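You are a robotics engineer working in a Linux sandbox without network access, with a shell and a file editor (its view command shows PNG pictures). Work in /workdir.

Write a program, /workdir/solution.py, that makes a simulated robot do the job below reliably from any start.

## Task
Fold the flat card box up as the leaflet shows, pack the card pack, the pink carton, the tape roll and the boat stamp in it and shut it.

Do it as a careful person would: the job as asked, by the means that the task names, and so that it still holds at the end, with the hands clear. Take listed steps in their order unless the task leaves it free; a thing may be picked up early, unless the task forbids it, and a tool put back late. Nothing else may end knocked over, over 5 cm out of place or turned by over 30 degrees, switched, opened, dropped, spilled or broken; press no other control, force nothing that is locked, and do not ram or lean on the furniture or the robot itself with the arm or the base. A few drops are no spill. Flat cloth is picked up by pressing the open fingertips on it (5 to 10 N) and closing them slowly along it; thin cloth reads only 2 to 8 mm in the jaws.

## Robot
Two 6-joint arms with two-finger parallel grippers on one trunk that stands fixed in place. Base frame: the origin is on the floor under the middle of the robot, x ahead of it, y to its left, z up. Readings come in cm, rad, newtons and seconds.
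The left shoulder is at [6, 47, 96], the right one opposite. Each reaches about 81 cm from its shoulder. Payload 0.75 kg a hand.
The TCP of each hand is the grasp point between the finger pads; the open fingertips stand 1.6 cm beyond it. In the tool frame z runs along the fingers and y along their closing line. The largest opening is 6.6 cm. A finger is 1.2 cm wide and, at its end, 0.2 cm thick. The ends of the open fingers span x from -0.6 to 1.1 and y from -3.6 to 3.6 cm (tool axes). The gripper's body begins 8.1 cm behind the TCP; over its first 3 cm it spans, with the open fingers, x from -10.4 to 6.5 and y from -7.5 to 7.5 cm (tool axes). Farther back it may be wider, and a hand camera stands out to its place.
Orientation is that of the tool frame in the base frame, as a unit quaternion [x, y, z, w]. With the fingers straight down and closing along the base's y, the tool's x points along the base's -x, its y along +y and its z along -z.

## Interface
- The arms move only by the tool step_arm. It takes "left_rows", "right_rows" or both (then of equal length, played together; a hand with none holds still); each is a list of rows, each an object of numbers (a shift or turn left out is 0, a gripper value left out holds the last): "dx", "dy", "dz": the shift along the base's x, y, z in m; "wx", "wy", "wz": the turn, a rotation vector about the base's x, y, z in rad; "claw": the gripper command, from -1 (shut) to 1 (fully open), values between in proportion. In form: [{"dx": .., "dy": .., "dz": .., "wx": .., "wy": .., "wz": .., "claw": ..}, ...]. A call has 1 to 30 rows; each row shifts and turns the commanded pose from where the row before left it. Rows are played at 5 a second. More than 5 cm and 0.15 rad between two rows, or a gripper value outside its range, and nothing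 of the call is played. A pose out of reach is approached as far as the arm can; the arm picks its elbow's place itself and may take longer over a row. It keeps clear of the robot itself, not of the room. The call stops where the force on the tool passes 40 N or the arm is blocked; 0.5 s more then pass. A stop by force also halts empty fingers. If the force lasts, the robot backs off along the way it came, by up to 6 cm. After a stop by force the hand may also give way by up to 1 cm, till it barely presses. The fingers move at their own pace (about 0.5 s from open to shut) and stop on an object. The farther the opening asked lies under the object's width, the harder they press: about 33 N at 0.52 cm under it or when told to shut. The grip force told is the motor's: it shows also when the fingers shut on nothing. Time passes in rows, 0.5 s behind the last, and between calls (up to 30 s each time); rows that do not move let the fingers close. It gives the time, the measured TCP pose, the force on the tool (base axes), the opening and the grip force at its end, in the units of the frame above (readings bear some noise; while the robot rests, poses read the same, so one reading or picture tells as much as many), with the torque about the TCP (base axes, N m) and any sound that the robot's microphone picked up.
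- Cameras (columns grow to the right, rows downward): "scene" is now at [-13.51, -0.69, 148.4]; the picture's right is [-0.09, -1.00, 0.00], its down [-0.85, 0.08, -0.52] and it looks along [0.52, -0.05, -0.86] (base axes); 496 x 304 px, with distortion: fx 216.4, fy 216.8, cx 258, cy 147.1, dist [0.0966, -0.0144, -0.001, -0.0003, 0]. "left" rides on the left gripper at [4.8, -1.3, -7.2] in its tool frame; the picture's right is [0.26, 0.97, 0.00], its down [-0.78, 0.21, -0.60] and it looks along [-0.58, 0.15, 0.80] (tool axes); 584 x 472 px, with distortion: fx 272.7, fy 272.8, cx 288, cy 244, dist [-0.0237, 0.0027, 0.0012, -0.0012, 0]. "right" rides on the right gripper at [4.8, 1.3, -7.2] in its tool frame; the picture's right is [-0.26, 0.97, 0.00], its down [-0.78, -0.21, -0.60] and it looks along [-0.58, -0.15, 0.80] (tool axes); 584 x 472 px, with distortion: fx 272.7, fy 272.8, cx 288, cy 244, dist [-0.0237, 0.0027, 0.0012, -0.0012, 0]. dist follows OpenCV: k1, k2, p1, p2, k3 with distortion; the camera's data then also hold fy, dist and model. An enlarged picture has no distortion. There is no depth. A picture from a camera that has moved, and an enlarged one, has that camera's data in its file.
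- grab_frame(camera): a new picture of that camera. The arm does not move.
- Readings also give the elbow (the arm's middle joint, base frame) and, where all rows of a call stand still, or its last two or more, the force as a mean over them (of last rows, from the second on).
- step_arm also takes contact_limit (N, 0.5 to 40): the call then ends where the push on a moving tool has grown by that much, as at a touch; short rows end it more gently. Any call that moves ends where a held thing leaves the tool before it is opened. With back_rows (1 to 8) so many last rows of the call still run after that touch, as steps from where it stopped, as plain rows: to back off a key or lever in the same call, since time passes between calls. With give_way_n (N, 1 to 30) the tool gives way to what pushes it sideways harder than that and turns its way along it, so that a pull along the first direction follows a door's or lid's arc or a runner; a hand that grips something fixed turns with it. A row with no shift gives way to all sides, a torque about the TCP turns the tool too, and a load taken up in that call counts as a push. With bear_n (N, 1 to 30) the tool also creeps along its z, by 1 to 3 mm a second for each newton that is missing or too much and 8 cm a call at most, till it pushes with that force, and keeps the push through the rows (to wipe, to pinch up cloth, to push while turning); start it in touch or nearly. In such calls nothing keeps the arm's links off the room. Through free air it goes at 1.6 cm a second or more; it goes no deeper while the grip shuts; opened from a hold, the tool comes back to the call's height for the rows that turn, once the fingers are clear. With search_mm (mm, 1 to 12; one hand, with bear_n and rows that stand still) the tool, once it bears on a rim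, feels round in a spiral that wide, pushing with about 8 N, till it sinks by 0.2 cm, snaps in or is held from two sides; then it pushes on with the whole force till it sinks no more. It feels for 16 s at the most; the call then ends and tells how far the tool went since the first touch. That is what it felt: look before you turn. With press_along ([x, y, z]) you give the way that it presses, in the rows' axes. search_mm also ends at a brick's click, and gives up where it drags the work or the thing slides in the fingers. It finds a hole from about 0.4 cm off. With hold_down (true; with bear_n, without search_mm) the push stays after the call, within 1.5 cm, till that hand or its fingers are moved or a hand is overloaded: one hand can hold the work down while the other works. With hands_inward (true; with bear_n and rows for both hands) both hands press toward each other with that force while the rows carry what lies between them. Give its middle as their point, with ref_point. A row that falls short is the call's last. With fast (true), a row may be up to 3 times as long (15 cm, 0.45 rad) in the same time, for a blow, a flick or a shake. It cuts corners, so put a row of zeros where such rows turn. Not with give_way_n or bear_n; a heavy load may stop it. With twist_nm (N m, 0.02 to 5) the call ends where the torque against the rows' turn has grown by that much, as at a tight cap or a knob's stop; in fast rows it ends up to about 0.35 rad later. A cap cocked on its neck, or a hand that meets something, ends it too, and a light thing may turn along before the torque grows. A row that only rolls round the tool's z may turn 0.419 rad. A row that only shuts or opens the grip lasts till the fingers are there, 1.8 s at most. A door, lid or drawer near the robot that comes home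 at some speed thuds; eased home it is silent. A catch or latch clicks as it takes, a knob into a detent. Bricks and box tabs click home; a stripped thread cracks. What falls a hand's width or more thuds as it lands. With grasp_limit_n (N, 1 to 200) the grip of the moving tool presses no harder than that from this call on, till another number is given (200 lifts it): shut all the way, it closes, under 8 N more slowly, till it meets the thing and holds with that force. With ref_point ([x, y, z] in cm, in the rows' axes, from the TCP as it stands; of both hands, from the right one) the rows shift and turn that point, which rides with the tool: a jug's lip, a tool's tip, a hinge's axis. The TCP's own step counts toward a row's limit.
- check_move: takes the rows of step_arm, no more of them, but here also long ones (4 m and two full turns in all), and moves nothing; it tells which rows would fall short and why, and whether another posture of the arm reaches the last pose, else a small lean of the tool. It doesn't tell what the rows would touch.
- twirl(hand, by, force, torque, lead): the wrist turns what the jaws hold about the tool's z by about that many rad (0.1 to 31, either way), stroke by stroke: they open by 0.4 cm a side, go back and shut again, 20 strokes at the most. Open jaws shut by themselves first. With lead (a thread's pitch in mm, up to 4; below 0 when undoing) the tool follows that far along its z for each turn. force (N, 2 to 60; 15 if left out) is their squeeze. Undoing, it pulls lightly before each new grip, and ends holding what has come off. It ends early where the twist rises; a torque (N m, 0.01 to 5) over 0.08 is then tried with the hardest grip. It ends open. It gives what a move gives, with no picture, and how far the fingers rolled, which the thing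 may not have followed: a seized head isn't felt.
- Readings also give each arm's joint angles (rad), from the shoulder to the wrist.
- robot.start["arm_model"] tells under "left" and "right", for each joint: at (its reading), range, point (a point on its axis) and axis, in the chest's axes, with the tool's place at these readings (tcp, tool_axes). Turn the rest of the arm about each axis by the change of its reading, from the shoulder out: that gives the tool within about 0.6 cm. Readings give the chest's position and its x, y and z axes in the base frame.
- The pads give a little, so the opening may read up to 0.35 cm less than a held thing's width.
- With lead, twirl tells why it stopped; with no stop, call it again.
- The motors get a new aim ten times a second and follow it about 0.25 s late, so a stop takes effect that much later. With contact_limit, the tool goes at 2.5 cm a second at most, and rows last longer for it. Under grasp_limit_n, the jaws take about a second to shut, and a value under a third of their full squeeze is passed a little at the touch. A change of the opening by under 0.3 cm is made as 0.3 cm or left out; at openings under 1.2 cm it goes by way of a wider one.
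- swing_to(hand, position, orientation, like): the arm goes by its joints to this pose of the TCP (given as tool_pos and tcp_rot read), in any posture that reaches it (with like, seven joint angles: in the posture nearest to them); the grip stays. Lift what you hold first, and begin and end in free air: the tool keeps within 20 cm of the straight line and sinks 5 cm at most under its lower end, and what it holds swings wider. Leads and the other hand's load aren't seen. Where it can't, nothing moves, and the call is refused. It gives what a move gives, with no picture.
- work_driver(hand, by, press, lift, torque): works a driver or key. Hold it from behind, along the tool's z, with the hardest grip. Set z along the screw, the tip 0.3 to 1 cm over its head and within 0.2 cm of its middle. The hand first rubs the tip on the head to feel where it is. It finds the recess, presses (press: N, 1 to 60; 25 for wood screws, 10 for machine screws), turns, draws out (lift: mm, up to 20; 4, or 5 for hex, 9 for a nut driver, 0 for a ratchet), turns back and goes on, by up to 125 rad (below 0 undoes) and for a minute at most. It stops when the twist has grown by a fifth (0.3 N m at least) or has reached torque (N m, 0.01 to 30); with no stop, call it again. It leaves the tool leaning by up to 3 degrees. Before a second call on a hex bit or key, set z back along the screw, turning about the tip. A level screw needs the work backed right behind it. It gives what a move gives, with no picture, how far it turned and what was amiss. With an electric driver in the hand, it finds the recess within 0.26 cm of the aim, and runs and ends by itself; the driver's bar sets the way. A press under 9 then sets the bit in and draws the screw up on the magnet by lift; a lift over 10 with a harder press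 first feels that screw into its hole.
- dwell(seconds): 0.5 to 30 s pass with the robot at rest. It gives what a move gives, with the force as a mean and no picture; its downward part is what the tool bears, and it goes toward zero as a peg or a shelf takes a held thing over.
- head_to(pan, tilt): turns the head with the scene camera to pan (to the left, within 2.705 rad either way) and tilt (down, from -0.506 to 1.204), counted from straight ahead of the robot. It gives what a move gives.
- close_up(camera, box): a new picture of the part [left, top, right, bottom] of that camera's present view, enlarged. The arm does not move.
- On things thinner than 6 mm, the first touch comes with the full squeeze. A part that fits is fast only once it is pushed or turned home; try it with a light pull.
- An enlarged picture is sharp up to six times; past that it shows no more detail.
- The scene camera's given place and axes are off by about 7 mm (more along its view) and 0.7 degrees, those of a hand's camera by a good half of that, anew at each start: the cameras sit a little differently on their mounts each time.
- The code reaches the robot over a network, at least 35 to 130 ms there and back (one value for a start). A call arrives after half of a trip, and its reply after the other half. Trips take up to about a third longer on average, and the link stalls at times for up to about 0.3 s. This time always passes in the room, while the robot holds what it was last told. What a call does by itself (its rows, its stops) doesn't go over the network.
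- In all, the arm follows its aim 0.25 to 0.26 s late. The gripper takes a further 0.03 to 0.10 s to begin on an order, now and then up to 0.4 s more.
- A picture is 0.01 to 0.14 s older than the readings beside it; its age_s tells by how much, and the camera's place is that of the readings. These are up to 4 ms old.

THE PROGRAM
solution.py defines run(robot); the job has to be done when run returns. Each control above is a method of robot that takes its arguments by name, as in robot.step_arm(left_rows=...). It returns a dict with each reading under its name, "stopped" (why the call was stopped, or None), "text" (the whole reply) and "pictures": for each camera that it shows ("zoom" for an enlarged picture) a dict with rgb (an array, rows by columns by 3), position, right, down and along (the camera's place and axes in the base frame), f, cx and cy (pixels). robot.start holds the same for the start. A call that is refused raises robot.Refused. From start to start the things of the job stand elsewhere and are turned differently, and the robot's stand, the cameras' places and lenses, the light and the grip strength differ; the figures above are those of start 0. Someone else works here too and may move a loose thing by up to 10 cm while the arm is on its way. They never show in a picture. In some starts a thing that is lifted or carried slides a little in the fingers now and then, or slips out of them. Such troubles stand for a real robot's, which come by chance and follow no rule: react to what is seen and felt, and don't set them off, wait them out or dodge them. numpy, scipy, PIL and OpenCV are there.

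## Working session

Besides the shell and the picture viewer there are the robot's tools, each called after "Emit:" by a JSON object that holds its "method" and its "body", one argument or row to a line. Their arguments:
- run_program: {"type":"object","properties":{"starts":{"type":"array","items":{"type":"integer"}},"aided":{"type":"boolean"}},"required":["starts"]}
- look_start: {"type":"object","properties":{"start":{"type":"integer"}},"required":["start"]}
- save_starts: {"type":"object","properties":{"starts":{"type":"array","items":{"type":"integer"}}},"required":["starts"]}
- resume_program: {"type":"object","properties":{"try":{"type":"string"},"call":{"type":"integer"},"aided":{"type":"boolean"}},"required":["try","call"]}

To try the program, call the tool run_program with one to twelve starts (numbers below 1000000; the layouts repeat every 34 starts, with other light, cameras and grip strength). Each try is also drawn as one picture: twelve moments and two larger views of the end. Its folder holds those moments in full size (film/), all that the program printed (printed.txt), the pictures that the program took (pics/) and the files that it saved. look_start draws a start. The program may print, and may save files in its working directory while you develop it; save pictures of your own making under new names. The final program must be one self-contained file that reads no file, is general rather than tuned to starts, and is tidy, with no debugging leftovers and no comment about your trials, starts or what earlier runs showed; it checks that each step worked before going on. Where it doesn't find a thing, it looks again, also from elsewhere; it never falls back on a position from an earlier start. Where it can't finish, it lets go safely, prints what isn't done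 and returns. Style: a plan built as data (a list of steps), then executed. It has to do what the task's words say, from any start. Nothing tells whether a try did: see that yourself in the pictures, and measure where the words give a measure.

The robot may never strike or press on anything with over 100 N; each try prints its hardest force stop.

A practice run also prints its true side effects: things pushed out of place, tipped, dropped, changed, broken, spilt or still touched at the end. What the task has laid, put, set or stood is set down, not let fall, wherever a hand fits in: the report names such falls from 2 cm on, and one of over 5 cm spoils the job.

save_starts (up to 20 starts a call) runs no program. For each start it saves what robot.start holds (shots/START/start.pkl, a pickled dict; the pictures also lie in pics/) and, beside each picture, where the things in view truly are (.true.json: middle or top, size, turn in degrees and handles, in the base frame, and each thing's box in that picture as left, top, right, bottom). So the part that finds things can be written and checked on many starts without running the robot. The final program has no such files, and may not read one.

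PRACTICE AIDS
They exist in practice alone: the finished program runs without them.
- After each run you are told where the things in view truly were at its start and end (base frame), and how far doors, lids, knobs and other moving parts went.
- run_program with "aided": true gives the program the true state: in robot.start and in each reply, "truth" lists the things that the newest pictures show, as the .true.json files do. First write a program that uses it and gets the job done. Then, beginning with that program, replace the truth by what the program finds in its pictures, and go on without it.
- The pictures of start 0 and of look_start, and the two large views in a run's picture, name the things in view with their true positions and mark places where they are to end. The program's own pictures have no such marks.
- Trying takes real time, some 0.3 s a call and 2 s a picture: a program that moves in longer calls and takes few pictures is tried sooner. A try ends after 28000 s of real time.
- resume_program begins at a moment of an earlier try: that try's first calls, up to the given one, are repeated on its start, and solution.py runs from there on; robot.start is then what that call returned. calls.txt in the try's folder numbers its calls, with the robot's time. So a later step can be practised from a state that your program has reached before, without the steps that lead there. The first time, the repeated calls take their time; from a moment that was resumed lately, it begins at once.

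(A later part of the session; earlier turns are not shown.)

```bash
cd /workdir; cat dev/looks.py dev/steps.py
```

```text
# ---------------------------------------------------------------- looking

HEAD_POSES = [(0.12, 0.97), (0.5, 0.9), (-0.3, 0.9), (0.12, 0.7)]
SEEN = 0.5                  # a fit of the box counts from this agreement on


def scene(bot, points=None, margin=0.0):
    """The scene camera's view with the arms left out; enlarged, if points are given, to these and a margin (cm)."""
    if points is None:
        picture = bot.call("grab_frame", camera="scene")["pictures"]["scene"]
    else:
        pixels, size = bot.wide.project(points), np.array(bot.wide.clear.shape[::-1])
        margin *= bot.wide.f / np.linalg.norm(points.mean(0) - bot.wide.position)
        corners = np.clip(pixels.min(0) - margin, 0, size - 30), np.clip(pixels.max(0) + margin, 30, size)
        picture = bot.call("close_up", camera="scene", box=[int(c) for c in np.concatenate(corners)])["pictures"]["zoom"]
    view = View(picture)
    view.position, view.axes = view.position + bot.scene_shift, bot.scene_turn @ view.axes
    for hand in bot.hands:
        view.hide_spheres(hand.balls)
    if points is None:
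        bot.wide = view
    return view


def hide_box(view, box):
    for name in PANELS:
        R, t = box.place(name)
        view.hide(PANELS[name][3] @ R.T + t, int(1.2 * view.f / np.linalg.norm(box.middle - view.position)) + 1)
    return view


def note_room(bot):
    """Note the table's edge and all that is not the box."""
    view = hide_box(scene(bot), bot.box)
    if not bot.board_home:
        bot.inward, bot.edge = table_edge(view)
    bot.things = clutter(view, bot.inward, bot.edge)


def find_blank(bot):
    for pan, tilt in HEAD_POSES:
        bot.call("head_to", pan=pan, tilt=tilt)
        bot.scene_shift, bot.scene_turn = np.zeros(3), np.eye(3)
        box = search_box(scene(bot), Box(WORK + UP * CARD / 2, np.eye(3)), 30, range(0, 360, 4))
        view = scene(bot, box.dots(), 5)
        box = refine([view], box, (), (12, 8, 5, 3, 3))
        log('   blank', box.middle, box.yaw, agreement([view], box))  # dbg
        if agreement([view], box) > 0.45:
            return box
    raise Trouble("the flat box is nowhere to be seen")


def survey(bot):
    """Find the blank, and learn from pictures of it how the arms and the cameras truly stand."""
    park(bot)
    first = bot.box = find_blank(bot)
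    note_room(bot)
    shots = []
    for hand in bot.hands:
        for pose in viewpoints(hand, first, 8):
            with suppress(Trouble):
                travel(hand, pose, first)
                shots.append(Shot(hand))
        park(bot)
    view = scene(bot, first.dots(), 5)
    box, agreeing = fit_hands(bot.hands, shots, first)
    keep_data('shots', [(s.hand.side, s.picture, s.reading, s.opening, s.other) for s in shots], first)  # dbg
    if agreeing < 5 or agreement([view], first) < 0.45:
        raise Trouble("the pictures of the flat box don't agree")
    position, axes = view.position, view.axes
    fit_camera(view, box, (30, 20, 12, 6, 4, 3, 3), (0.9, 0.015))
    if agreement([view], box) < SEEN:
        raise Trouble("the scene camera doesn't bear the hands' cameras out")
    bot.box, bot.scene_shift, bot.scene_turn = box, view.position - position, view.axes @ axes.T
    note_room(bot)
    bot.board_home = find_board(bot)


def views_of(bot, boxes, margin):
    return [scene(bot, np.vstack([box.dots() for box in boxes]), margin)] + [Shot(hand).view() for hand in bot.hands]


def look(bot, guesses, loose):
    """Find the box anew. The first guess is what is expected; the loose creases may have changed."""
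    if bot.locked:
        guesses, loose = [guess.folded(ROLLED) for guess in guesses], [name for name in loose if name not in ROLLED]
    park(bot)
    starts = guesses
    for margin in (3, 8, 12):
        views = views_of(bot, starts, margin)
        box = fit_box(views, starts, loose)
        note_look(bot, views, starts, loose, box)  # dbg
        if agreement(views, box) > SEEN and min(np.linalg.norm(box.middle - start.middle) for start in starts) < margin:
            bot.box = box
            return
        wide = scene(bot)
        starts = [search_box(wide, guess, 18, range(-90, 91, 4)) for guess in guesses + [guesses[0].folded(box.angles)]]
    raise Trouble("the box is not to be made out")


def confirm(bot):
    """With the hands on their way: is the box still where it was seen?"""
    views = views_of(bot, [bot.box], 3)
    log('   confirm %.2f' % agreement(views, bot.box))  # dbg
    if agreement(views, bot.box) < 0.42:
        raise Trouble("the box has moved")


def find_board(bot):
    view = hide_box(scene(bot), bot.box)
    if bot.board:
        score, board = search_board(view, bot.board.foot, 22, bot.board.yaw + np.arange(-44, 45, 2))
    else:
        score, board = search_board(view, WORK + (15, -10, 0), 30, np.arange(0, 180, 2))
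    log('   board %.2f' % score, board.foot, board.yaw)  # dbg
    if score < 0.2:
        raise Trouble("the board with the goods is not to be seen")
    bot.board = board
    return board


def find_good(bot, name):
    """Look for a thing on and about the board, then about the box, then from above with the hands' cameras."""
    park(bot)
    board, best = find_board(bot), (-np.inf,)
    for hand, around in [(None, board.foot), (None, bot.box.middle), (bot.right, board.foot), (bot.left, bot.box.middle)]:
        if hand:
            above = np.r_[around[:2], TABLE + 20] + 8 * unit((hand.arm.shoulder - around) * (1, 1, 0))
            travel(hand, (above, natural(hand, above), OPEN), bot.box)
        view = Shot(hand).view() if hand else scene(bot, around[None], 23)
        best = max(best, search_good(view, name, around, 20, board), key=lambda found: found[0])
        note_good(bot, view, *best)  # dbg
        if best[0] > 0.78:
            return best[1]
    if best[0] < 0.6:
        raise Trouble(f"the {name} is nowhere to be seen")
    return best[1]


# ---------------------------------------------------------------- the steps

def slide(bot, goal):
    """Both hands bear on the flat blank and draw it over the table."""
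    box, ways = bot.box, {}
    states = [box.moved(box.middle + (goal.middle - box.middle) * t, box.yaw + wrapped(goal.yaw - box.yaw) * t) for t in np.linspace(0, 1, 15)]
    for hand, spot, spin in ((bot.left, (-2, 16), 0), (bot.right, (4, 0), 120)):
        ways[hand] = [at(point, natural(hand, point, spin)) for state in states for point in [state.point("floor", *spot, CARD / 2)]]
        hover(hand, ways[hand][0], box)
    confirm(bot)
    draw(bot, ways, 6)


def carry(bot, goal):
    """One hand takes a raised wall and leads the box by it, all the way or as far as it can."""
    box = bot.box
    states, keep = passage(bot, box, goal.middle, goal.yaw), Keep([box], PANELS)
    walls = [name for name in ("right side", "left side") if box.angles[name] > 35]
    for count in (len(states), len(states) // 2 + 1, 2):
        options = [(cost + crowding(swept, bot.other(hand).balls), hand, make(*setting))
                   for hand in bot.hands for name in walls for make in [wall_stroke(name, -1, states[:count])]
                   for cost, setting, swept in rate(hand, make, skews(40), keep)[:1]]
        if options:
            break
    else:
        raise Trouble("there is no room to move the box")
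    cost, hand, way = min(options, key=lambda option: option[0])
    log('   carry', hand.side, cost, count, len(states), [(round(o[0], 2), o[1].side) for o in options])  # dbg
    hover(hand, way[0], box)
    confirm(bot)
    alight(hand, way[0])
    seize(hand, way[1:3])
    lead(hand, way[3:])
    rise(hand)


def pinned(hand, make, settings, keep, box, panel, spots, pin_keep=None):
    """Choose a stroke and a hold for the other hand, set the hold, and bring the hand to the stroke's start."""
    holder, hold = hand.bot.other(hand), pin_stroke(box, panel)
    cost, setting, spot = best_pair(rate(hand, make, settings, keep), rate(holder, hold, pin_settings(spots), pin_keep or Keep([box])))
    yield cost
    way, (spot,) = make(*setting), hold(*spot)
    hover(hand, way[0], box)
    hover(holder, spot, box)
    confirm(hand.bot)
    pin(holder, spot)
    alight(hand, way[0])
    return way


def start_side(bot, box):
    way = yield from pinned(bot.right, start_stroke(box), skews(30), Keep([box], PANELS), box, "floor", [(0, -2, 4), (0, 2, 5), (0.02, -6, 4)])
    lead(bot.right, way[1:])
    rise(bot.right)
    rise(bot.left)


def start_left_side(bot, box):
    """The left side stays pinned to the table while the rest is turned up by the right side."""
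    angle = box.angles["right side"]
    up = [hinged(box, "left side", a).folded({"right side": angle - a * 0.1}) for a in (0, 10, 20, 30, 40, 48, 55, 61, 52, 43, 34)]
    down = [hinged(box, "left side", a) for a in (24, 12, 0)]
    way = yield from pinned(bot.right, wall_stroke("right side", -1.5, up + down), skews(40), Keep([box], PANELS), box, "left side",
                 [(0, -10.4, v) for v in (0, 4, -4)], Keep(up[:9:2], ("floor",)))
    seize(bot.right, way[1:3])
    lead(bot.right, way[3:2 + len(up)], 1.5)
    shot(bot)  # dbg
    rise(bot.left)
    lead(bot.right, way[2 + len(up):], 1.5)
    rise(bot.right)


def press_side(bot, box, side, name):
    hand = getattr(bot, side)
    sign = 1 if "left" in name else -1
    settings = [(abs(skew) / 100 + abs(last - 20) / 200 + abs(first - 25) / 200 + abs(along) / 100, (along, first, last, skew, flip))
                for along in (-3, 0, 3) for first in (15, 30) for last in (10, 25) for skew in range(-30, 31, 15) for flip in (1, -1)]
    way = yield from pinned(hand, press_stroke(box, name, 4.33), settings, Keep([box], PANELS), box, "floor",
                    [(0, sign * 3, v) for v in (-4, 0, 4)])
    out = box.hinge(name)[1]
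    urge(hand, way[1:])
    bear(hand, 22, unit(-UP - 0.4 * out))
    shot(bot)  # dbg
    p, R = hand.pose
    lead(hand, [(p + UP * z + out * x, R, 4.0) for x, z in ((1, 3), (3, 5), (3, 9))], 2.0, True)
    rise(bot.other(hand))


def ear_spots(name):
    u, v = (-1 if "right" in name else 1), (1 if "front" in name else -1)
    return [(0, u * a, v * b) for a, b in ((4, 3), (0, 3), (4, -2))] + [(0.05, u * a, v * b) for a, b in ((5, 10), (0, 10), (5, 14))]


EAR_SETTINGS = [(abs(skew) / 100 + abs(last) / 100, (skew, last, flip))
                for skew in range(-10, 41, 10) for last in (-10, 0, 10) for flip in (1, -1)]


def fold_ear(bot, box, side, name):
    hand = getattr(bot, side)
    way = yield from pinned(hand, ear_stroke(box, name), EAR_SETTINGS, Keep([box], (name, PANELS[name][0])), box, "floor", ear_spots(name))
    urge(hand, way[1:-2], 0.03)
    ease(hand)
    lead(hand, way[-2:])
    shot(bot)  # dbg
    p, R, _ = way[-1]
    lead(hand, [(p, R, 2.0), (p + UP * 5, R, 2.0)], 1.5)
    rise(hand, 3)
    rise(bot.other(hand))


ROLL_SETTINGS = [(abs(skew - 20) / 100 + abs(u - 1) / 100 + abs(first - 40) / 100, (u, first, last, skew, flip))
                 for u in (0, 2) for first in (30, 40) for last in (0, 15) for skew in (10, 20, 30) for flip in (1, -1)]
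ROLL_SPOTS = [(abs(v) / 30, u, v) for u in (-4, 0) for v in (0, 2)]
CLICK_SETTINGS = [(abs(u + 6) / 30 + tilt / 200 + abs(np.sin(np.radians(spin))) / 5, (u, tilt, toward, spin))
                  for u in (-7, -6, -5) for tilt in (15, 25, 35) for toward in (150, 180, 210) for spin in range(0, 360, 30)]


def pinch_wall(hand, way):
    """With the inner finger low down, shut the jaws on both plies of the front wall."""
    for _ in range(2):
        ease(hand)
        urge(hand, way[:1], 0.02)
        ease(hand)
        knead(hand, way[1:])
        if 0.55 < hand.opening < 1.15:
            return
    raise Trouble("the inner wall doesn't go down")


def roll_front(bot, box):
    """The right hand rolls the wall and pinches its tabs over their slots; the left one presses them home."""
    left, right = bot.hands
    way = yield from pinned(right, roll_stroke(box), ROLL_SETTINGS, Keep([box], FRONT), box, "floor", ROLL_SPOTS)
    urge(right, way[1:-3], 0.04)
    pinch_wall(right, way[-3:])
    V, clicks = box.axes[:, 1], bot.clicks
    for newtons in (12, 20):
        rise(left, 6, UP)
        rolled = Box(box.middle + V * ((right.pose[0] - box.middle) @ V + 6.38), box.axes, dict(box.angles, **dict.fromkeys(FRONT, 90)))
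        press = click_stroke(rolled)
        spot, = press(*choose(left, press, CLICK_SETTINGS, Keep([rolled], PANELS)))
        hover(left, spot, rolled, 3)
        pin(left, spot, newtons)
        p, R = right.pose
        knead(right, [(p, R, 2.5)])
        if bot.clicks >= clicks + 2:
            break
        knead(right, [(p, R, 0.0)])
    else:
        raise Trouble("the tabs didn't click")
    bot.locked = True
    lead(right, [(p + UP * 0.5, R, 2.5), (p + UP * 5, R, 2.5)], 1.5)
    rise(right, 3)
    rise(left)


FLOOR_SPOTS = [(abs(v - 2) / 40, u, v) for u in (-3, 0, 3) for v in (-2, 0, 2, 4)]
LIFT_SETTINGS = [(abs(skew) / 100 + abs(along) / 50, (along, skew, flip)) for along in (-3, 0, 3) for skew in range(-45, 46, 15) for flip in (1, -1)]


def bend_settings(name):
    if "wing" in name:
        sign = 1 if "right" in name else -1
        return [(abs(skew - 65) / 100 + abs(lid) / 100, (-1.7 * sign, skew * sign, flip, lid))
                for skew in (45, 55, 65, 75) for flip in (1, -1) for lid in (0, 20)]
    return [(abs(skew) / 200 + abs(lid) / 100, (along, skew, flip, lid))
            for along in (-3, 0, 3) for skew in range(-60, 61, 15) for flip in (1, -1) for lid in (0, -20)]


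def in_air(bot, hand, box, make, settings):
    holder, hold = bot.other(hand), pin_stroke(box, "floor")
    cost, setting, spot = best_pair(rate(hand, make, settings, Keep([box], PANELS)), rate(holder, hold, pin_settings(FLOOR_SPOTS), Keep([box])))
    yield cost
    way = make(*setting)
    travel(hand, backed(way[0], 2), box)
    hover(holder, hold(*spot)[0], box)
    confirm(bot)
    pin(holder, hold(*spot)[0])
    settle(hand, way[0])
    knead(hand, way[1:-2])
    shot(bot)  # dbg
    lead(hand, way[-2:], 1.2)
    rise(hand, 3)
    rise(holder)


def raise_back(bot, box):
    """One hand tips the tray so that the other can take the lid's end."""
    slope = box.angles["back wall"] + 0.72 * box.angles["lid"]
    tilt = max(0, 38 - slope) * 0.55
    tip = wall_stroke("front wall", 0, [tipped(box, tilt * share) for share in (0, 0.5, 1, 0.5, 0)])
    lift, keep = lift_stroke(box, np.clip(slope, 38, 60)), Keep([box], PANELS)
    cost, held, lifted = best_pair(rate(bot.right, tip, skews(40), keep), rate(bot.left, lift, LIFT_SETTINGS, keep))
    yield cost
    hold, way = tip(*held), lift(*lifted)
    travel(bot.left, backed(way[0], 2), box)
    hover(bot.right, hold[0], box)
    confirm(bot)
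    settle(bot.left, way[0])
    alight(bot.right, hold[0])
    seize(bot.right, hold[1:3])
    urge(bot.right, hold[3:5], 0.04)
    shot(bot)  # dbg
    lead(bot.left, way[:2], 1.5)
    ease(bot.right)
    lead(bot.right, hold[5:7])
    seize(bot.left, way[2:3])
    knead(bot.left, way[3:-2], 1)
    lead(bot.left, way[-2:], 1.5)
    lead(bot.right, hold[7:])
    rise(bot.right)


def bend(bot, box, side, name, last):
    return in_air(bot, getattr(bot, side), box, bend_stroke(box, name, last), bend_settings(name))


def pinch_settings(name):
    if "wing" in name:
        sign = 1 if "right" in name else -1
        return [(abs(skew - 80) / 100, (-1.7 * sign, skew * sign, flip, 3.2, 0)) for skew in (60, 70, 80, 90) for flip in (1, -1)]
    return [(abs(skew) / 200 + (upright - 70) / 100, (along, skew, flip, 3.6, upright))
            for along in (-3, 0, 3) for skew in range(-45, 46, 15) for flip in (1, -1) for upright in (70, 80, 90)]


def crease(bot, box, side, name):
    return in_air(bot, getattr(bot, side), box, pinch_stroke(box, name), pinch_settings(name))


SHUT_SETTINGS = [(abs(skew) / 100 + abs(u) / 50, (u, skew, flip)) for u in (-2, 0) for skew in range(-30, 31, 15) for flip in (1, -1)]
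TUCK_SETTINGS = [(abs(skew) / 100 + abs(lean - 45) / 100 + abs(u) / 50, (u, lean, skew, flip))
                 for u in (0, 2) for lean in (35, 45) for skew in range(-30, 31, 15) for flip in (1, -1)]


def shut(bot, box):
    left, right = bot.hands
    push, tuck = shut_stroke(box), tuck_stroke(box)
    cost, pushed, tucked = best_pair(rate(left, push, SHUT_SETTINGS, Keep([box.folded({"back wall": 0, "lid": 0})], PANELS)),
                                     rate(right, tuck, TUCK_SETTINGS, Keep([box, box.folded({"back wall": 90, "lid": 50})], PANELS)))
    yield cost
    way, front = push(*pushed), tuck(*tucked)
    travel(left, way[0], box)
    hover(right, front[0], box)
    confirm(bot)
    pin(right, front[0], 12)
    settle(left, way[0])
    first = -len(TUCK) - 2
    lead(left, way[1:first + 1], 1.2)
    shot(bot)  # dbg
    p, R = right.pose
    lead(right, [backed((p, R, 1.2), d) for d in (0.2, 1, 5)], 3.0, True)
    settle(right, front[2])
    urge_both(bot, way[first:-2], front[3:])
    shot(bot)  # dbg
    urge(left, way[-2:-1])
    ease(right)
    lead(right, [backed(right.aim, 1), backed(right.aim, 6)], 2.0, True)
    urge(left, way[-1:])
    shot(bot)  # dbg
    ease(left)
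    rise(left)


LID_SPOTS = [(abs(u) / 30, u, 21.3) for u in (0, 3)]


def press_lid(bot, box):
    """The fingertips push the lid's front home."""
    box = box.folded({"back wall": 90, "lid": 90})
    press = pin_stroke(box, "lid")
    spot, = press(*choose(bot.right, press, pin_settings(LID_SPOTS), Keep([box], PANELS)))
    yield 0
    spot = shifted((*spot[:2], 2.0), UP * CARD)
    hover(bot.right, spot, bot.box)
    confirm(bot)
    alight(bot.right, shifted(spot, UP * 2))
    bear(bot.right, 10)
    shot(bot)  # dbg
    rise(bot.right)


def drag(bot, hand, good, shift):
    make = drag_stroke(good, shift)
    way = make(*choose(hand, make, DRAG_SETTINGS, Keep([bot.box])))
    hover(hand, way[0], bot.box, 4)
    if good.name in GOODS and sighted(Shot(hand).view(), good)[0] < 0.5:
        raise Trouble(f"the {good.name} has moved")
    draw(bot, {hand: way}, 4)


def set_down(hand, pose):
    """Lower a held thing till it is at the pose or rests on something, and open the jaws."""
    held = (*pose[:2], 0.0)
    lead(hand, [shifted(held, UP * 2.4)], 2.0, True)
    settle(hand, shifted(held, UP * 2.2))
    for height in (1.5, 0.8, 0.3, -0.1):
        lead(hand, [shifted(held, UP * height)])
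        if hand.pose[0][2] - hand.aim[0][2] > 0.5:
            break
    ease(hand)
    knead(hand, [(*hand.pose, pose[2])], 3)


def pack(bot, box, name):
    """Put a thing at its place in the box; one that is out of easy reach is first drawn nearer."""
    yield 0
    keep = Keep([box], PANELS)
    for _ in range(3):
        good = find_good(bot, name)
        options = [(cost, hand, setting) for hand in bot.hands
                   for cost, setting, _ in rate(hand, take_stroke(good, box), take_settings(name), keep)[:1]]
        hand = min(bot.hands, key=lambda hand: np.linalg.norm(hand.arm.shoulder - good.foot))
        toward = (hand.arm.shoulder - good.foot) * (1, 1, 0)
        far = np.linalg.norm(toward) - 57.5
        log('   options', [(round(c, 2), h.side, s) for c, h, s in options], far)  # dbg
        if far < 2 or any(cost < 0.7 for cost, _, _ in options):
            break
        drag(bot, hand, good, unit(toward) * far)
    if not options:
        raise Trouble(f"there is no room to take the {name}")
    _, hand, setting = min(options, key=lambda option: option[0])
    travel(hand, take_stroke(good, box)(*setting)[0], box)
    score, good = sighted(Shot(hand).view(5), good)
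    note_good(bot, None, score, good)  # dbg
    if score < 0.68:
        raise Trouble(f"the {name} has moved")
    way = take_stroke(good, box)(*setting)
    alight(hand, way[1])
    knead(hand, [(*way[1][:2], 0.0)], 3)
    if abs(hand.opening - good.width(setting[0])) > 0.5:
        raise Trouble(f"the {name} isn't in the jaws")
    over = [(*pose[:2], 0.0) for pose in way[2:-2]]
    lead(hand, over, 2.0, True)
    try:
        confirm(bot)
    except Trouble:
        lead(hand, over[::-1], 2.0, True)
        set_down(hand, way[1])
        raise
    set_down(hand, way[-2])
    lead(hand, way[-1:], 1.5, True)
    score, good = sighted(Shot(hand).view(5), Good(name, box.point("floor", *GOODS[name][1], CARD / 2), good.yaw + spin_to_place(good, box, *setting)), 2.0)
    note_good(bot, None, score, good)  # dbg
    if score < 0.55:
        raise Trouble(f"the {name} isn't at its place")
    bot.packed.add(name)


def return_board(bot, _):
    """Push the board back if it came along with a thing that was drawn nearer."""
    yield 0
    park(bot)
    board = find_board(bot)
    if not board_is_home(bot):
        drag(bot, bot.right, board, bot.board_home.foot - board.foot)
        park(bot)
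        find_board(bot)


def board_is_home(bot):
    return np.linalg.norm(bot.board.foot - bot.board_home.foot) < 2
```

```bash
cd /workdir; cat dev/main.py dev/dbg.py; cat tmp/t4.py tmp/p2.py tmp/rs.py tmp/ed.py tmp/m.py
```

```text
# ---------------------------------------------------------------- the plan

# Where the box stands for a step: its middle's distance from the table's edge and along it, and its yaw from the edge.
Station = namedtuple("Station", "inset along yaw play")
EAR_OVER_EDGE = Station(7.8, 19.0, -7, 1.0)
SIDES_ON_TABLE = Station(12.0, 19.5, -5, 2.0)
SQUARE = Station(15.5, 21.0, -10, 2.0)
ASKEW = Station(19.0, 19.0, 86, 2.0)
FRONT_OVER_EDGE = Station(10.5, 23.5, 23, 1.5)
FACING = Station(11.5, 23.3, 28, 2.5)

NEAR_BY = [(a, b, c) for a in (-2, 2) for b in (-4, 0, 4) for c in (-12, 0, 12)]

# `shapes` are the angles that a step may leave, the wanted ones first; `check` tells whether it has worked.
Step = namedtuple("Step", "what station action arguments shapes loose check")
SIDES, LID = ("right side", "left side"), ("back wall", "lid")
SPRUNG = [dict(zip(FRONT, angles)) for angles in ((50, 45, 60), (50, 35, 5), (10, 25, 0))]
SHUT = [dict(zip(LID + ("lid flap",), angles)) for angles in ((88, 89, 89), (77, 54, 70), (46, 45, 60), (46, 20, 55))]


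def reached(**least):
    return lambda bot: all(bot.box.angles[name.replace("_", " ")] > angle for name, angle in least.items())


def folding(what, station, action, side, name, rest, least, loose, *more):
    return Step(f"{what} the {name}", station, action, (side, name, *more), [{name: rest}], loose + (name,), reached(**{name: least}))


def standing(side):
    name, ears = side + " side", (side + " front ear", side + " back ear")
    return Step("stand up the " + name, SQUARE, press_side, (side, name), [{name: 82, **dict.fromkeys(ears, -30)}], SIDES + ears, reached(**{name: 72}))


def packing(name):
    return Step(f"pack the {name}", FACING, pack, (name,), [{}], (), lambda bot: name in bot.packed)


def lid_down(least):
    return lambda bot: bot.box.angles["back wall"] > 82 and bot.box.angles["back wall"] + bot.box.angles["lid"] > least


PLAN = [
    Step("lift the right side", EAR_OVER_EDGE, start_side, (), [{"right side": 50}], SIDES[:1], reached(right_side=35)),
    Step("lift the left side", SIDES_ON_TABLE, start_left_side, (), [{"left side": 25}], SIDES, reached(left_side=13)),
    *map(standing, ("right", "left")),
    folding("fold in", SQUARE, fold_ear, "right", "right front ear", 90, 72, SIDES),
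    folding("fold in", SQUARE, fold_ear, "left", "left back ear", 90, 72, SIDES),
    folding("fold in", ASKEW, fold_ear, "right", "left front ear", 90, 72, SIDES),
    folding("fold in", ASKEW, fold_ear, "left", "right back ear", 90, 72, SIDES),
    Step("roll the front wall and lock its tabs", FRONT_OVER_EDGE, roll_front, (), SPRUNG, FRONT + SIDES, lambda bot: bot.locked),
    Step("raise the back wall", FACING, raise_back, (), [{"back wall": 29, "lid": 19}], LID, reached(back_wall=18)),
    folding("bend", FACING, bend, "left", "left lid wing", 68, 50, LID, 130),
    folding("bend", FACING, bend, "left", "right lid wing", 68, 50, LID, 130),
    folding("crease", FACING, crease, "left", "left lid wing", 92, 82, LID),
    folding("crease", FACING, crease, "left", "right lid wing", 92, 82, LID),
    folding("bend", FACING, bend, "left", "lid flap", 58, 45, LID, 120),
    *map(packing, GOODS),
    Step("put the board back", None, return_board, (), [{}], (), board_is_home),
    Step("shut the lid", FACING, shut, (), SHUT, LID + ("lid flap",), lid_down(168)),
    Step("press the lid home", None, press_lid, (), [{"back wall": 90, "lid": 90}], LID, lid_down(177)),
]


def effort(bot, step, box):
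    """What a step would cost with the box standing so."""
    try:
        return next(step.action(bot, box, *step.arguments))
    except Trouble:
        return np.inf


def best_stand(bot, step):
    """The box at the step's station, or near it where the hands have more room; and what the step costs there."""
    along, (inset, place, yaw, _) = cross(bot.inward, UP), step.station
    best, least = None, (np.inf, np.inf)
    for far, more in ((0, [(0, 0, 0)]), (0.1, np.r_[np.diag((2, 2.5, 10)), -np.diag((2, 2.5, 10))]), (0.2, NEAR_BY)):
        if least[0] < far + 0.45:
            break
        for a, b, c in more:
            middle = bot.inward * (bot.edge + inset + a * (step.station is not EAR_OVER_EDGE)) + along * (place + b) + UP * (TABLE + CARD / 2)
            box = fitted_in(bot, bot.box.moved(middle, np.degrees(np.arctan2(along[1], along[0])) + yaw + c))
            cost = effort(bot, step, box)
            if best is None or cost + far < least[0]:
                best, least = box, (cost + far, cost)
    return best, least[1]


def bring(bot, step):
    """Move the box to where the step can be done."""
    for _ in range(5):
        box, (goal, cost) = bot.box, best_stand(bot, step)
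        off = max(np.linalg.norm(goal.middle - box.middle), abs(wrapped(goal.yaw - box.yaw)) / 4)
        if off < 0.7 or off < step.station.play and effort(bot, step, box) < max(0.6, cost + 0.2):
            return
        log('  bring', goal.middle[:2], round(goal.yaw), 'cost %.2f' % cost)  # dbg
        attempt(bot, carry if max(box.angles[name] for name in SIDES) > 35 else slide, goal)
        look(bot, [goal, box], SIDES)
        note_room(bot)


def work(bot, step):
    """An action first yields what it will cost, and then goes on to do its work."""
    list(step.action(bot, bot.box, *step.arguments))


def attempt(bot, action, *arguments):
    """Do something; if it goes wrong, get the hands clear and say what happened."""
    try:
        action(bot, *arguments)
    except (Trouble, bot.robot.Refused) as trouble:
        print(f"Letting go: {trouble}.")
        log('  TROUBLE', trouble)  # dbg
        let_go(bot)
        return False
    return True


def perform(bot, step, tries=4):
    for _ in range(tries):
        if step.check(bot):
            return
        log('STEP', step.what, bot.n)  # dbg
        if step.station:
            bring(bot, step)
        attempt(bot, work, step)
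        look(bot, [bot.box.folded(shape) for shape in step.shapes] + [bot.box] * any(step.shapes), step.loose)
    if not step.check(bot):
        raise Trouble("it has failed again and again")


def run(robot):
    bot, left_to_do = Bot(robot, robot.start["arm_model"]), list(PLAN)
    try:
        if not any(attempt(bot, survey) for _ in range(3)):
            raise Trouble("the flat box can't be measured")
        while left_to_do:
            perform(bot, left_to_do[0])
            left_to_do.pop(0)
        print("The box is folded, packed and shut.")
    except (Trouble, robot.Refused) as trouble:
        let_go(bot)
        print(f"Stopped: {trouble}. Not done: " + "; ".join(step.what for step in left_to_do))


import pickle, time, traceback
np.set_printoptions(precision=2, suppress=True, linewidth=200, legacy='1.25')
LOG=open('log.txt','w'); DATA=[]; TRUTH={}; FRESH=set(); T0=time.time(); VERBOSE=[0]; SPENT={}
def log(*a): print(*a,file=LOG,flush=True)
def note(r):
    if r.get('truth'): FRESH.clear()
    for t in r.get('truth') or []: n=t['name'].replace('flat card box ',''); TRUTH[n]=t; FRESH.add(n)
_call=Bot.call; Bot.n=0
def call(self,name,**k):
    t=time.time(); r=_call(self,name,**k); note(r); self.n+=1; u=SPENT.setdefault(name,[0,0]); u[0]+=1; u[1]+=time.time()-t
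    if r.get('stopped'): log('   STOP',self.n,r['stopped'][:90])
    for k_ in r:
        if 'allow' not in k_ and 'heard' not in k_ and not k_.startswith(('left_','right_','chest','head','time','pict','text','truth','stopped')) and name=='step_arm': log('   KEY',self.n,k_[:40],str(r[k_])[:110])
    for line in r.get('text','').split('\n'):
        if 'heard' in line: log('   SOUND',self.n,line[:100])
    if name=='step_arm':
        DATA.append(dict(tag='move',n=self.n,truth=dict(TRUTH),stop=r.get('stopped'),hands={h.side:dict(aim=h.aim,pose=h.pose,w=h.opening,grip=h.grip,force=h.force) for h in self.hands if h.side+'_rows' in k},box=self.box and (self.box.middle,self.box.axes,self.box.angles)))
    return r
Bot.call=call
SHORT={k:''.join(w[0] for w in k.split()) for k in CREASES}; SHORT['lid']='lid'; SHORT['lid flap']='flap'
def pack_view(v): return dict(rgb=v.rgb.astype(np.uint8),clear=v.clear.copy(),f=v.f,centre=v.centre,position=v.position,axes=v.axes)
def keep_data(tag,data,box): DATA.append(dict(tag=tag,data=data,box=(box.middle,box.axes,box.angles),truth=dict(TRUTH)))
def state(b):
    return dict(errors=[h.errors for h in b.hands],sag=[h.sag for h in b.hands],band=[h.band for h in b.hands],build=[h.build for h in b.hands],
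        box=(b.box.middle,b.box.axes,b.box.angles),things=b.things,boards=[x and (x.foot,x.yaw) for x in (b.board,b.board_home)],
        plain={k:getattr(b,k) for k in ('scene_shift','scene_turn','inward','edge','locked')},packed=sorted(b.packed))
OFF=[None]
def note_look(b,views,guesses,loose,X):
    DATA.append(dict(tag='look',n=b.n,views=[pack_view(v) for v in views],guesses=[(g.middle,g.axes,g.angles) for g in guesses],loose=loose,box=(X.middle,X.axes,X.angles),truth=dict(TRUTH)))
    T=TRUTH.get('flat card box'); e=''
    if T: e='err %s %.0f'%(np.round((X.middle-T['centre'])[:2],1),wrapped(X.yaw-T['yaw']))+(' TILT %s'%T['tilt'] if T['tilt']>1 else '')
    ang=' '.join('%s:%d'%(SHORT[k],round(X.angles[k]))+('(%d)'%round(TRUTH[k]['now']) if k in TRUTH and abs(TRUTH[k]['now']-X.angles[k])>3.5 else '') for k in CREASES if k in loose or (k in TRUTH and abs(TRUTH[k]['now']-X.angles[k])>8))
    log('  look',b.n,'%.2f'%agreement(views,X),np.round(X.middle[:2],1),'%.0f'%X.yaw,e,ang)
def note_good(b,view,score,g):
    T=TRUTH.get(g.name); e='err %s %.0f'%(np.round(g.foot+UP*g.size[2]/2-T['centre'],1),wrapped(g.yaw-T['yaw'],90)) if T else ''
    log('   good',b.n,g.name,'%.2f'%score,np.round(g.foot,1),round(g.yaw),e)
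    if view: DATA.append(dict(tag='good',views=[pack_view(view)],truth=dict(TRUTH),name=g.name))
def shot(b):
    if VERBOSE[0]:
        v=scene(b,b.box.dots(),3); DATA.append(dict(tag='busy',n=b.n,views=[pack_view(v)],truth=dict(TRUTH)))
def work(b,step):
    for c in step.action(b,b.box,*step.arguments): log('   cost %.2f'%c,*(CHOSE if c else ()))
_perform=perform
def perform(b,step,*a):
    if 'LAST' in globals() and not 'N' in vars(b) and PLAN.index(step)>LAST or b.last['time_s']>3300: raise Trouble('dev stop')
    DATA.append(dict(tag='state',n=b.n,step=PLAN.index(step),state=state(b))); _perform(b,step,*a)
_run=run
def resume(robot,S,first,last):
    b=Bot(robot,MODEL); note(robot.start); b.n=b.N=N0
    for h,e,s,d,u in zip(b.hands,S['errors'],S['sag'],S['band'],S['build']):
        h.build=(np.array(u[0]),np.array(u[1])); h.motors=Arm(*h.build); h.sag,h.band=np.array(s),np.array(d); h.correct(np.array(e)); h.restart()
    b.box=Box(*S['box']); b.things=np.array(S['things']); b.board,b.board_home=[x and Good('board',*x) for x in S['boards']]; b.packed=set(S['packed'])
    for k,v in S['plain'].items(): setattr(b,k,np.array(v) if isinstance(v,list) else v)
    scene(b)
    if 'job' in globals(): return job(b)
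    for step in PLAN[first:last]: perform(b,step)
def run(robot):
    try:
        if 'RESUME' in globals() and robot.start['time_s']>1: resume(robot,*RESUME)
        else: _run(robot)
    except Exception: log(traceback.format_exc()[-900:])
    finally:
        log('end',round(time.time()-T0),'cpu',round(time.process_time()),{k:(a,round(b)) for k,(a,b) in SPENT.items()}); pickle.dump(DATA,open('data.pkl','wb'))
MODEL={"left": {"point": [[6.0, 47.0, -4.81], [6.0, 47.0, 0.0], [6.0, 47.0, 0.0], [18.39, 34.64, 25.08], [32.44, 20.62, 22.64], [39.47, 13.61, 21.42], [39.38, 13.74, 10.95]], "tcp": [39.31, 13.86, 1.45]}, "right": {"point": [[6.0, -47.0, -4.8], [6.0, -47.0, 0.0], [6.0, -47.0, 0.0], [4.34, -45.46, 30.5], [18.59, -58.69, 25.8], [25.71, -65.31, 23.46], [25.54, -65.18, 12.98]], "tcp": [25.38, -65.07, 3.49]}}
exec(open('/workdir/tmp/p2.py').read())
b=st(sys.argv[1],0); b.box=b.box.folded({'back wall':3})
for step in PLAN:
    if step.station:
        t=time.time(); box,c=best_stand(b,step); n=station(b,step.station); b.box=box; effort(b,step,box)
        print('%-38s %.1fs'%(step.what,time.time()-t),box.middle[:2],round(box.yaw),'(nominal)' if np.allclose(n.middle,box.middle) and abs(n.yaw-box.yaw)<1 else 'MOVED','%.1f'%leeway(b,box),'%.2f'%c,*CHOSE)
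    b.box=b.box.folded(step.shapes[0])
# offline bot from a saved state: st(run,step)
import os; os.environ['MODS']='core box sight calib room pack spot plan fold moves looks steps main'
exec(open('/workdir/tmp/l1.py').read())
def log(*a): print(*a)
class Rb: pass
def offline(i=1):
    s,T=start(i); rb=Rb(); rb.start=dict(s); b=Bot(rb,s['arm_model']); return b
def put(h,pose):
    p,R=h.motors.pose(h.arm.joints(*pose[:2])); L=h.bot.last; L[h.side+'_tool_pos']=p; L[h.side+'_tcp_rot']=Rotation.from_matrix(R).as_quat(); h.restart()
def parked(b):
    for h in b.hands:
        away=unit((PARK[h.side]-WORK)*(1,1,0)); put(h,(PARK[h.side],leaning(cross(away,UP),away*36)))
def st(run,step):
    r=os.path.basename(glob.glob('/workdir/runs/%s*'%run)[0]); S=[d for d in data(r) if d['tag']=='state' and d['step']==step][0]['state']; b=offline()
    for h,e,u in zip(b.hands,S['errors'],S['build']): h.build=u; h.motors=Arm(*u); h.correct(e)
    b.box=Box(*S['box']); b.things=S['things']; b.board,b.board_home=[x and Good('board',*x) for x in S['boards']]
    for k,v in S['plain'].items(): setattr(b,k,v)
    parked(b); return b
def station(b,s):
    along=cross(b.inward,UP); m=b.inward*(b.edge+s.inset)+along*s.along+UP*(TABLE+CARD/2)
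    return fitted_in(b,b.box.moved(m,np.degrees(np.arctan2(along[1],along[0]))+s.yaw))
# usage: rs.py run step [last]  -> writes dev/r.py with the state saved before that step, prints the call number
import sys,pickle,glob,numpy as np
np.set_printoptions(threshold=10**7,legacy='1.25')
r=glob.glob('/workdir/runs/%s*'%sys.argv[1])[0]; D=pickle.load(open(r+'/data.pkl','rb')); k=int(sys.argv[2])
d=[d for d in D if d['tag']=='state' and d['step']==k][0]
def plain(x):
    if isinstance(x,np.ndarray): return np.round(x,6).tolist()
    if isinstance(x,dict): return {a:plain(b) for a,b in x.items()}
    if isinstance(x,(list,tuple)): return [plain(a) for a in x]
    if isinstance(x,np.generic): return x.item()
    return x
open('/workdir/dev/r.py','w').write('\nRESUME=%r\nN0=%d\n'%((plain(d['state']),int(sys.argv[4]) if len(sys.argv)>4 else k,int(sys.argv[3]) if len(sys.argv)>3 else 99),d['n']))
print(r,'call',d['n'])
def sub(f,old,new):
    s=open('/workdir/dev/'+f).read(); assert s.count(old)==1,(f,s.count(old),old); open('/workdir/dev/'+f,'w').write(s.replace(old,new))
def fn(f,name,new):
    """replace a top-level def/class"""
    import re
    s=open('/workdir/dev/'+f).read(); m=re.search(r'^(def|class) %s\b.*?(?=^\S|\Z)'%name,s,re.S|re.M); assert m,(f,name)
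    body=m.group(0); tail=body[len(body.rstrip('\n')):]
    open('/workdir/dev/'+f,'w').write(s[:m.start()]+(new.strip('\n')+tail if new else '')+s[m.end():])
exec(open('/workdir/tmp/v.py').read())
r=sys.argv[1]; a,b=int(sys.argv[2]),int(sys.argv[3]); names=sys.argv[4].split(',') if len(sys.argv)>4 else []
import glob
r=os.path.basename(glob.glob('/workdir/runs/%s*'%r)[0])
for d in data(r):
    if d['tag']=='move' and a<=d['n']<=b:
        T=d['truth']; B=T.get('flat card box'); B0=globals().get('B0') or B
        X=Box(*d['box']); G=lambda p:(p-X.middle)@X.axes; V=lambda p:p@X.axes
        s=' '.join('%s %s off %s w%.2f F%s'%(k[0],np.round(G(h['pose'][0]+TIP*h['pose'][1][:,2]),1),np.round(V(h['pose'][0]-h['aim'][0]),1),h['w'],np.round(V(h['force'])).astype(int)) for k,h in d['hands'].items())
        print(d['n'],s,'|',np.round(V(np.array(B['centre'])-B0['centre']),1),round(wrapped(B['yaw']-B0['yaw'])),round(B['tilt']),'|',' '.join('%.0f'%T[n]['now'] if n in T else '-' for n in names),(d['stop'] or '')[:30])
```

```bash
cd /workdir; sed -n 55,102p dev/box.py; time python3 tmp/t4.py 067_start3; ls runs | tail -12; cat last.sh
```

```text
    grid = [(u, v) for u in np.arange(low[0] + step / 2, high[0], step) for v in np.arange(low[1] + step / 2, high[1], step)]
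    inner = [(u, v, 0) for u, v in grid if cv2.pointPolygonTest(outline[:, :2].astype(np.float32), (u, v), False) > 0]
    rim = [a + (b - a) * t for a, b in zip(outline, np.roll(outline, -1, 0))
           for t in np.arange(0, 1, step / max(step, np.linalg.norm(b - a)))]
    return np.array(inner + rim)


DOTS = {name: spread(panel[3], 1.5) for name, panel in PANELS.items()}


class Box:
    """Where the floor's middle is, how its axes lie, and the angle of each crease in degrees."""

    def __init__(self, middle, axes, angles=None):
        self.middle, self.axes = np.array(middle, float), np.array(axes, float)
        self.angles = dict(dict.fromkeys(CREASES, 0.0), **(angles or {}))

    @property
    def yaw(self):
        return np.degrees(np.arctan2(self.axes[1, 0], self.axes[0, 0]))

    def folded(self, angles):
        return Box(self.middle, self.axes, dict(self.angles, **angles))

    def moved(self, middle, yaw):
        return Box(middle, about(UP, yaw), self.angles)

    def place(self, name):
        """Rotation and shift that take a panel's points from the flat blank to the room."""
        parent, crease, out, _ = PANELS[name]
        if parent is None:
            return self.axes, self.middle
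        R, t = self.place(parent)
        F = about(cross(out, UP), self.angles[name])
        return R @ F, t + R @ (crease - F @ crease)

    def point(self, name, u, v, w=0.0):
        R, t = self.place(name)
        return R @ (u, v, w) + t

    def hinge(self, name):
        """The crease's middle, the way the panel would point unfolded, and the way it folds to."""
        parent, crease, out, _ = PANELS[name]
        R, t = self.place(parent)
        return R @ crease + t, R @ out, R[:, 2]

    def dots(self, names=PANELS):
        return np.vstack([DOTS[name] @ R.T + t for name in names for R, t in [self.place(name)]])
lift the right side                    0.4s [29.77  2.9 ] -52 (nominal) 3.8 0.02 [0.   0.02 0.02] ((0, 1), (-6, 4, 0, 0, 135))
lift the left side                     0.5s [33.09  5.52] -50 (nominal) 5.6 0.30 [0.2 0.1 0. ] ((-20, 1), (-10.4, 4, 15, 45, 180))
stand up the right side                0.7s [36.63  6.93] -55 (nominal) 4.0 0.18 [0.08 0.1  0.  ] ((3, 30, 25, 0, -1), (-3, 4, 15, 90, 135))
stand up the left side                 0.8s [36.63  6.93] -55 (nominal) 4.0 0.33 [0.23 0.1  0.  ] ((0, 15, 25, 15, 1), (3, -4, 15, 270, 45))
fold in the right front ear            0.8s [36.63  6.93] -55 (nominal) 2.8 0.08 [0.03 0.05 0.  ] ((0, 0, 1), (-5, 10, 0, 0, 135))
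fold in the left back ear              0.8s [36.63  6.93] -55 (nominal) 2.8 0.37 [0.32 0.05 0.  ] ((20, 0, -1), (5, -10, 0, 0, 0))
fold in the left front ear             3.0s [39.1  12.23] 41 MOVED 2.2 0.53 [0.48 0.05 0.  ] ((0, 10, 1), (5, 10, 0, 0, 45))
fold in the right back ear             0.8s [37.69 10.82] 41 (nominal) 2.2 0.15 [0.   0.15 0.  ] ((0, 0, -1), (-5, -10, 15, 225, 0))
roll the front wall and lock its tabs  3.8s [34.86  1.63] -22 (nominal) 4.3 0.60 [0.07 0.28 0.5 ] ((0, 40, 0, 20, 1), (-4, 0, 30, 90, 180))
raise the back wall                    0.3s [35.43  2.47] -17 (nominal) 3.7 0.10 [0.1 0.  0. ] ((10, 1), (0, 0, -1))
bend the left lid wing                 1.1s [35.43  2.47] -17 (nominal) 3.7 0.41 [0.3  0.11 0.  ] ((1.7, -75, -1, 20), (-3, 2, 15, 270, 0))
bend the right lid wing                1.1s [35.43  2.47] -17 (nominal) 3.7 0.53 [0.43 0.1  0.  ] ((-1.7, 75, -1, 20), (-3, 2, 15, 225, 0))
crease the left lid wing               1.1s [35.43  2.47] -17 (nominal) 3.7 0.26 [0.16 0.1  0.  ] ((1.7, -70, 1, 3.2, 0), (-3, 2, 15, 225, 0))
crease the right lid wing              1.1s [35.43  2.47] -17 (nominal) 3.7 0.26 [0.16 0.1  0.  ] ((-1.7, 70, -1, 3.2, 0), (-3, 2, 15, 225, 0))
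bend the lid flap                      7.7s [35.43  2.47] -17 (nominal) 3.7 0.64 [0.25 0.29 0.32] ((3, 0, -1, -20), (-3, 2, 30, 180, 180))
pack the tape roll                     0.0s [35.43  2.47] -17 (nominal) 3.7 0.00 [0.25 0.29 0.32] ((3, 0, -1, -20), (-3, 2, 30, 180, 180))
pack the pink carton                   0.0s [35.43  2.47] -17 (nominal) 3.7 0.00 [0.25 0.29 0.32] ((3, 0, -1, -20), (-3, 2, 30, 180, 180))
pack the card pack                     0.0s [35.43  2.47] -17 (nominal) 3.7 0.00 [0.25 0.29 0.32] ((3, 0, -1, -20), (-3, 2, 30, 180, 180))
pack the boat stamp                    0.0s [35.43  2.47] -17 (nominal) 3.7 0.00 [0.25 0.29 0.32] ((3, 0, -1, -20), (-3, 2, 30, 180, 180))
shut the lid                           0.4s [35.43  2.47] -17 (nominal) 3.7 0.21 [0.04 0.15 0.15] ((-2, 0, 1), (0, 45, 15, 1))
064_start1
065_start1
066_start1
066_start3
067_start1
067_start3
067_start5
067_start8
068_start1
069_start3
070_start3
071_start3
ls -d /workdir/runs/* | tail -1
real	0m25.261s
user	0m24.982s
sys	0m0.221s
```

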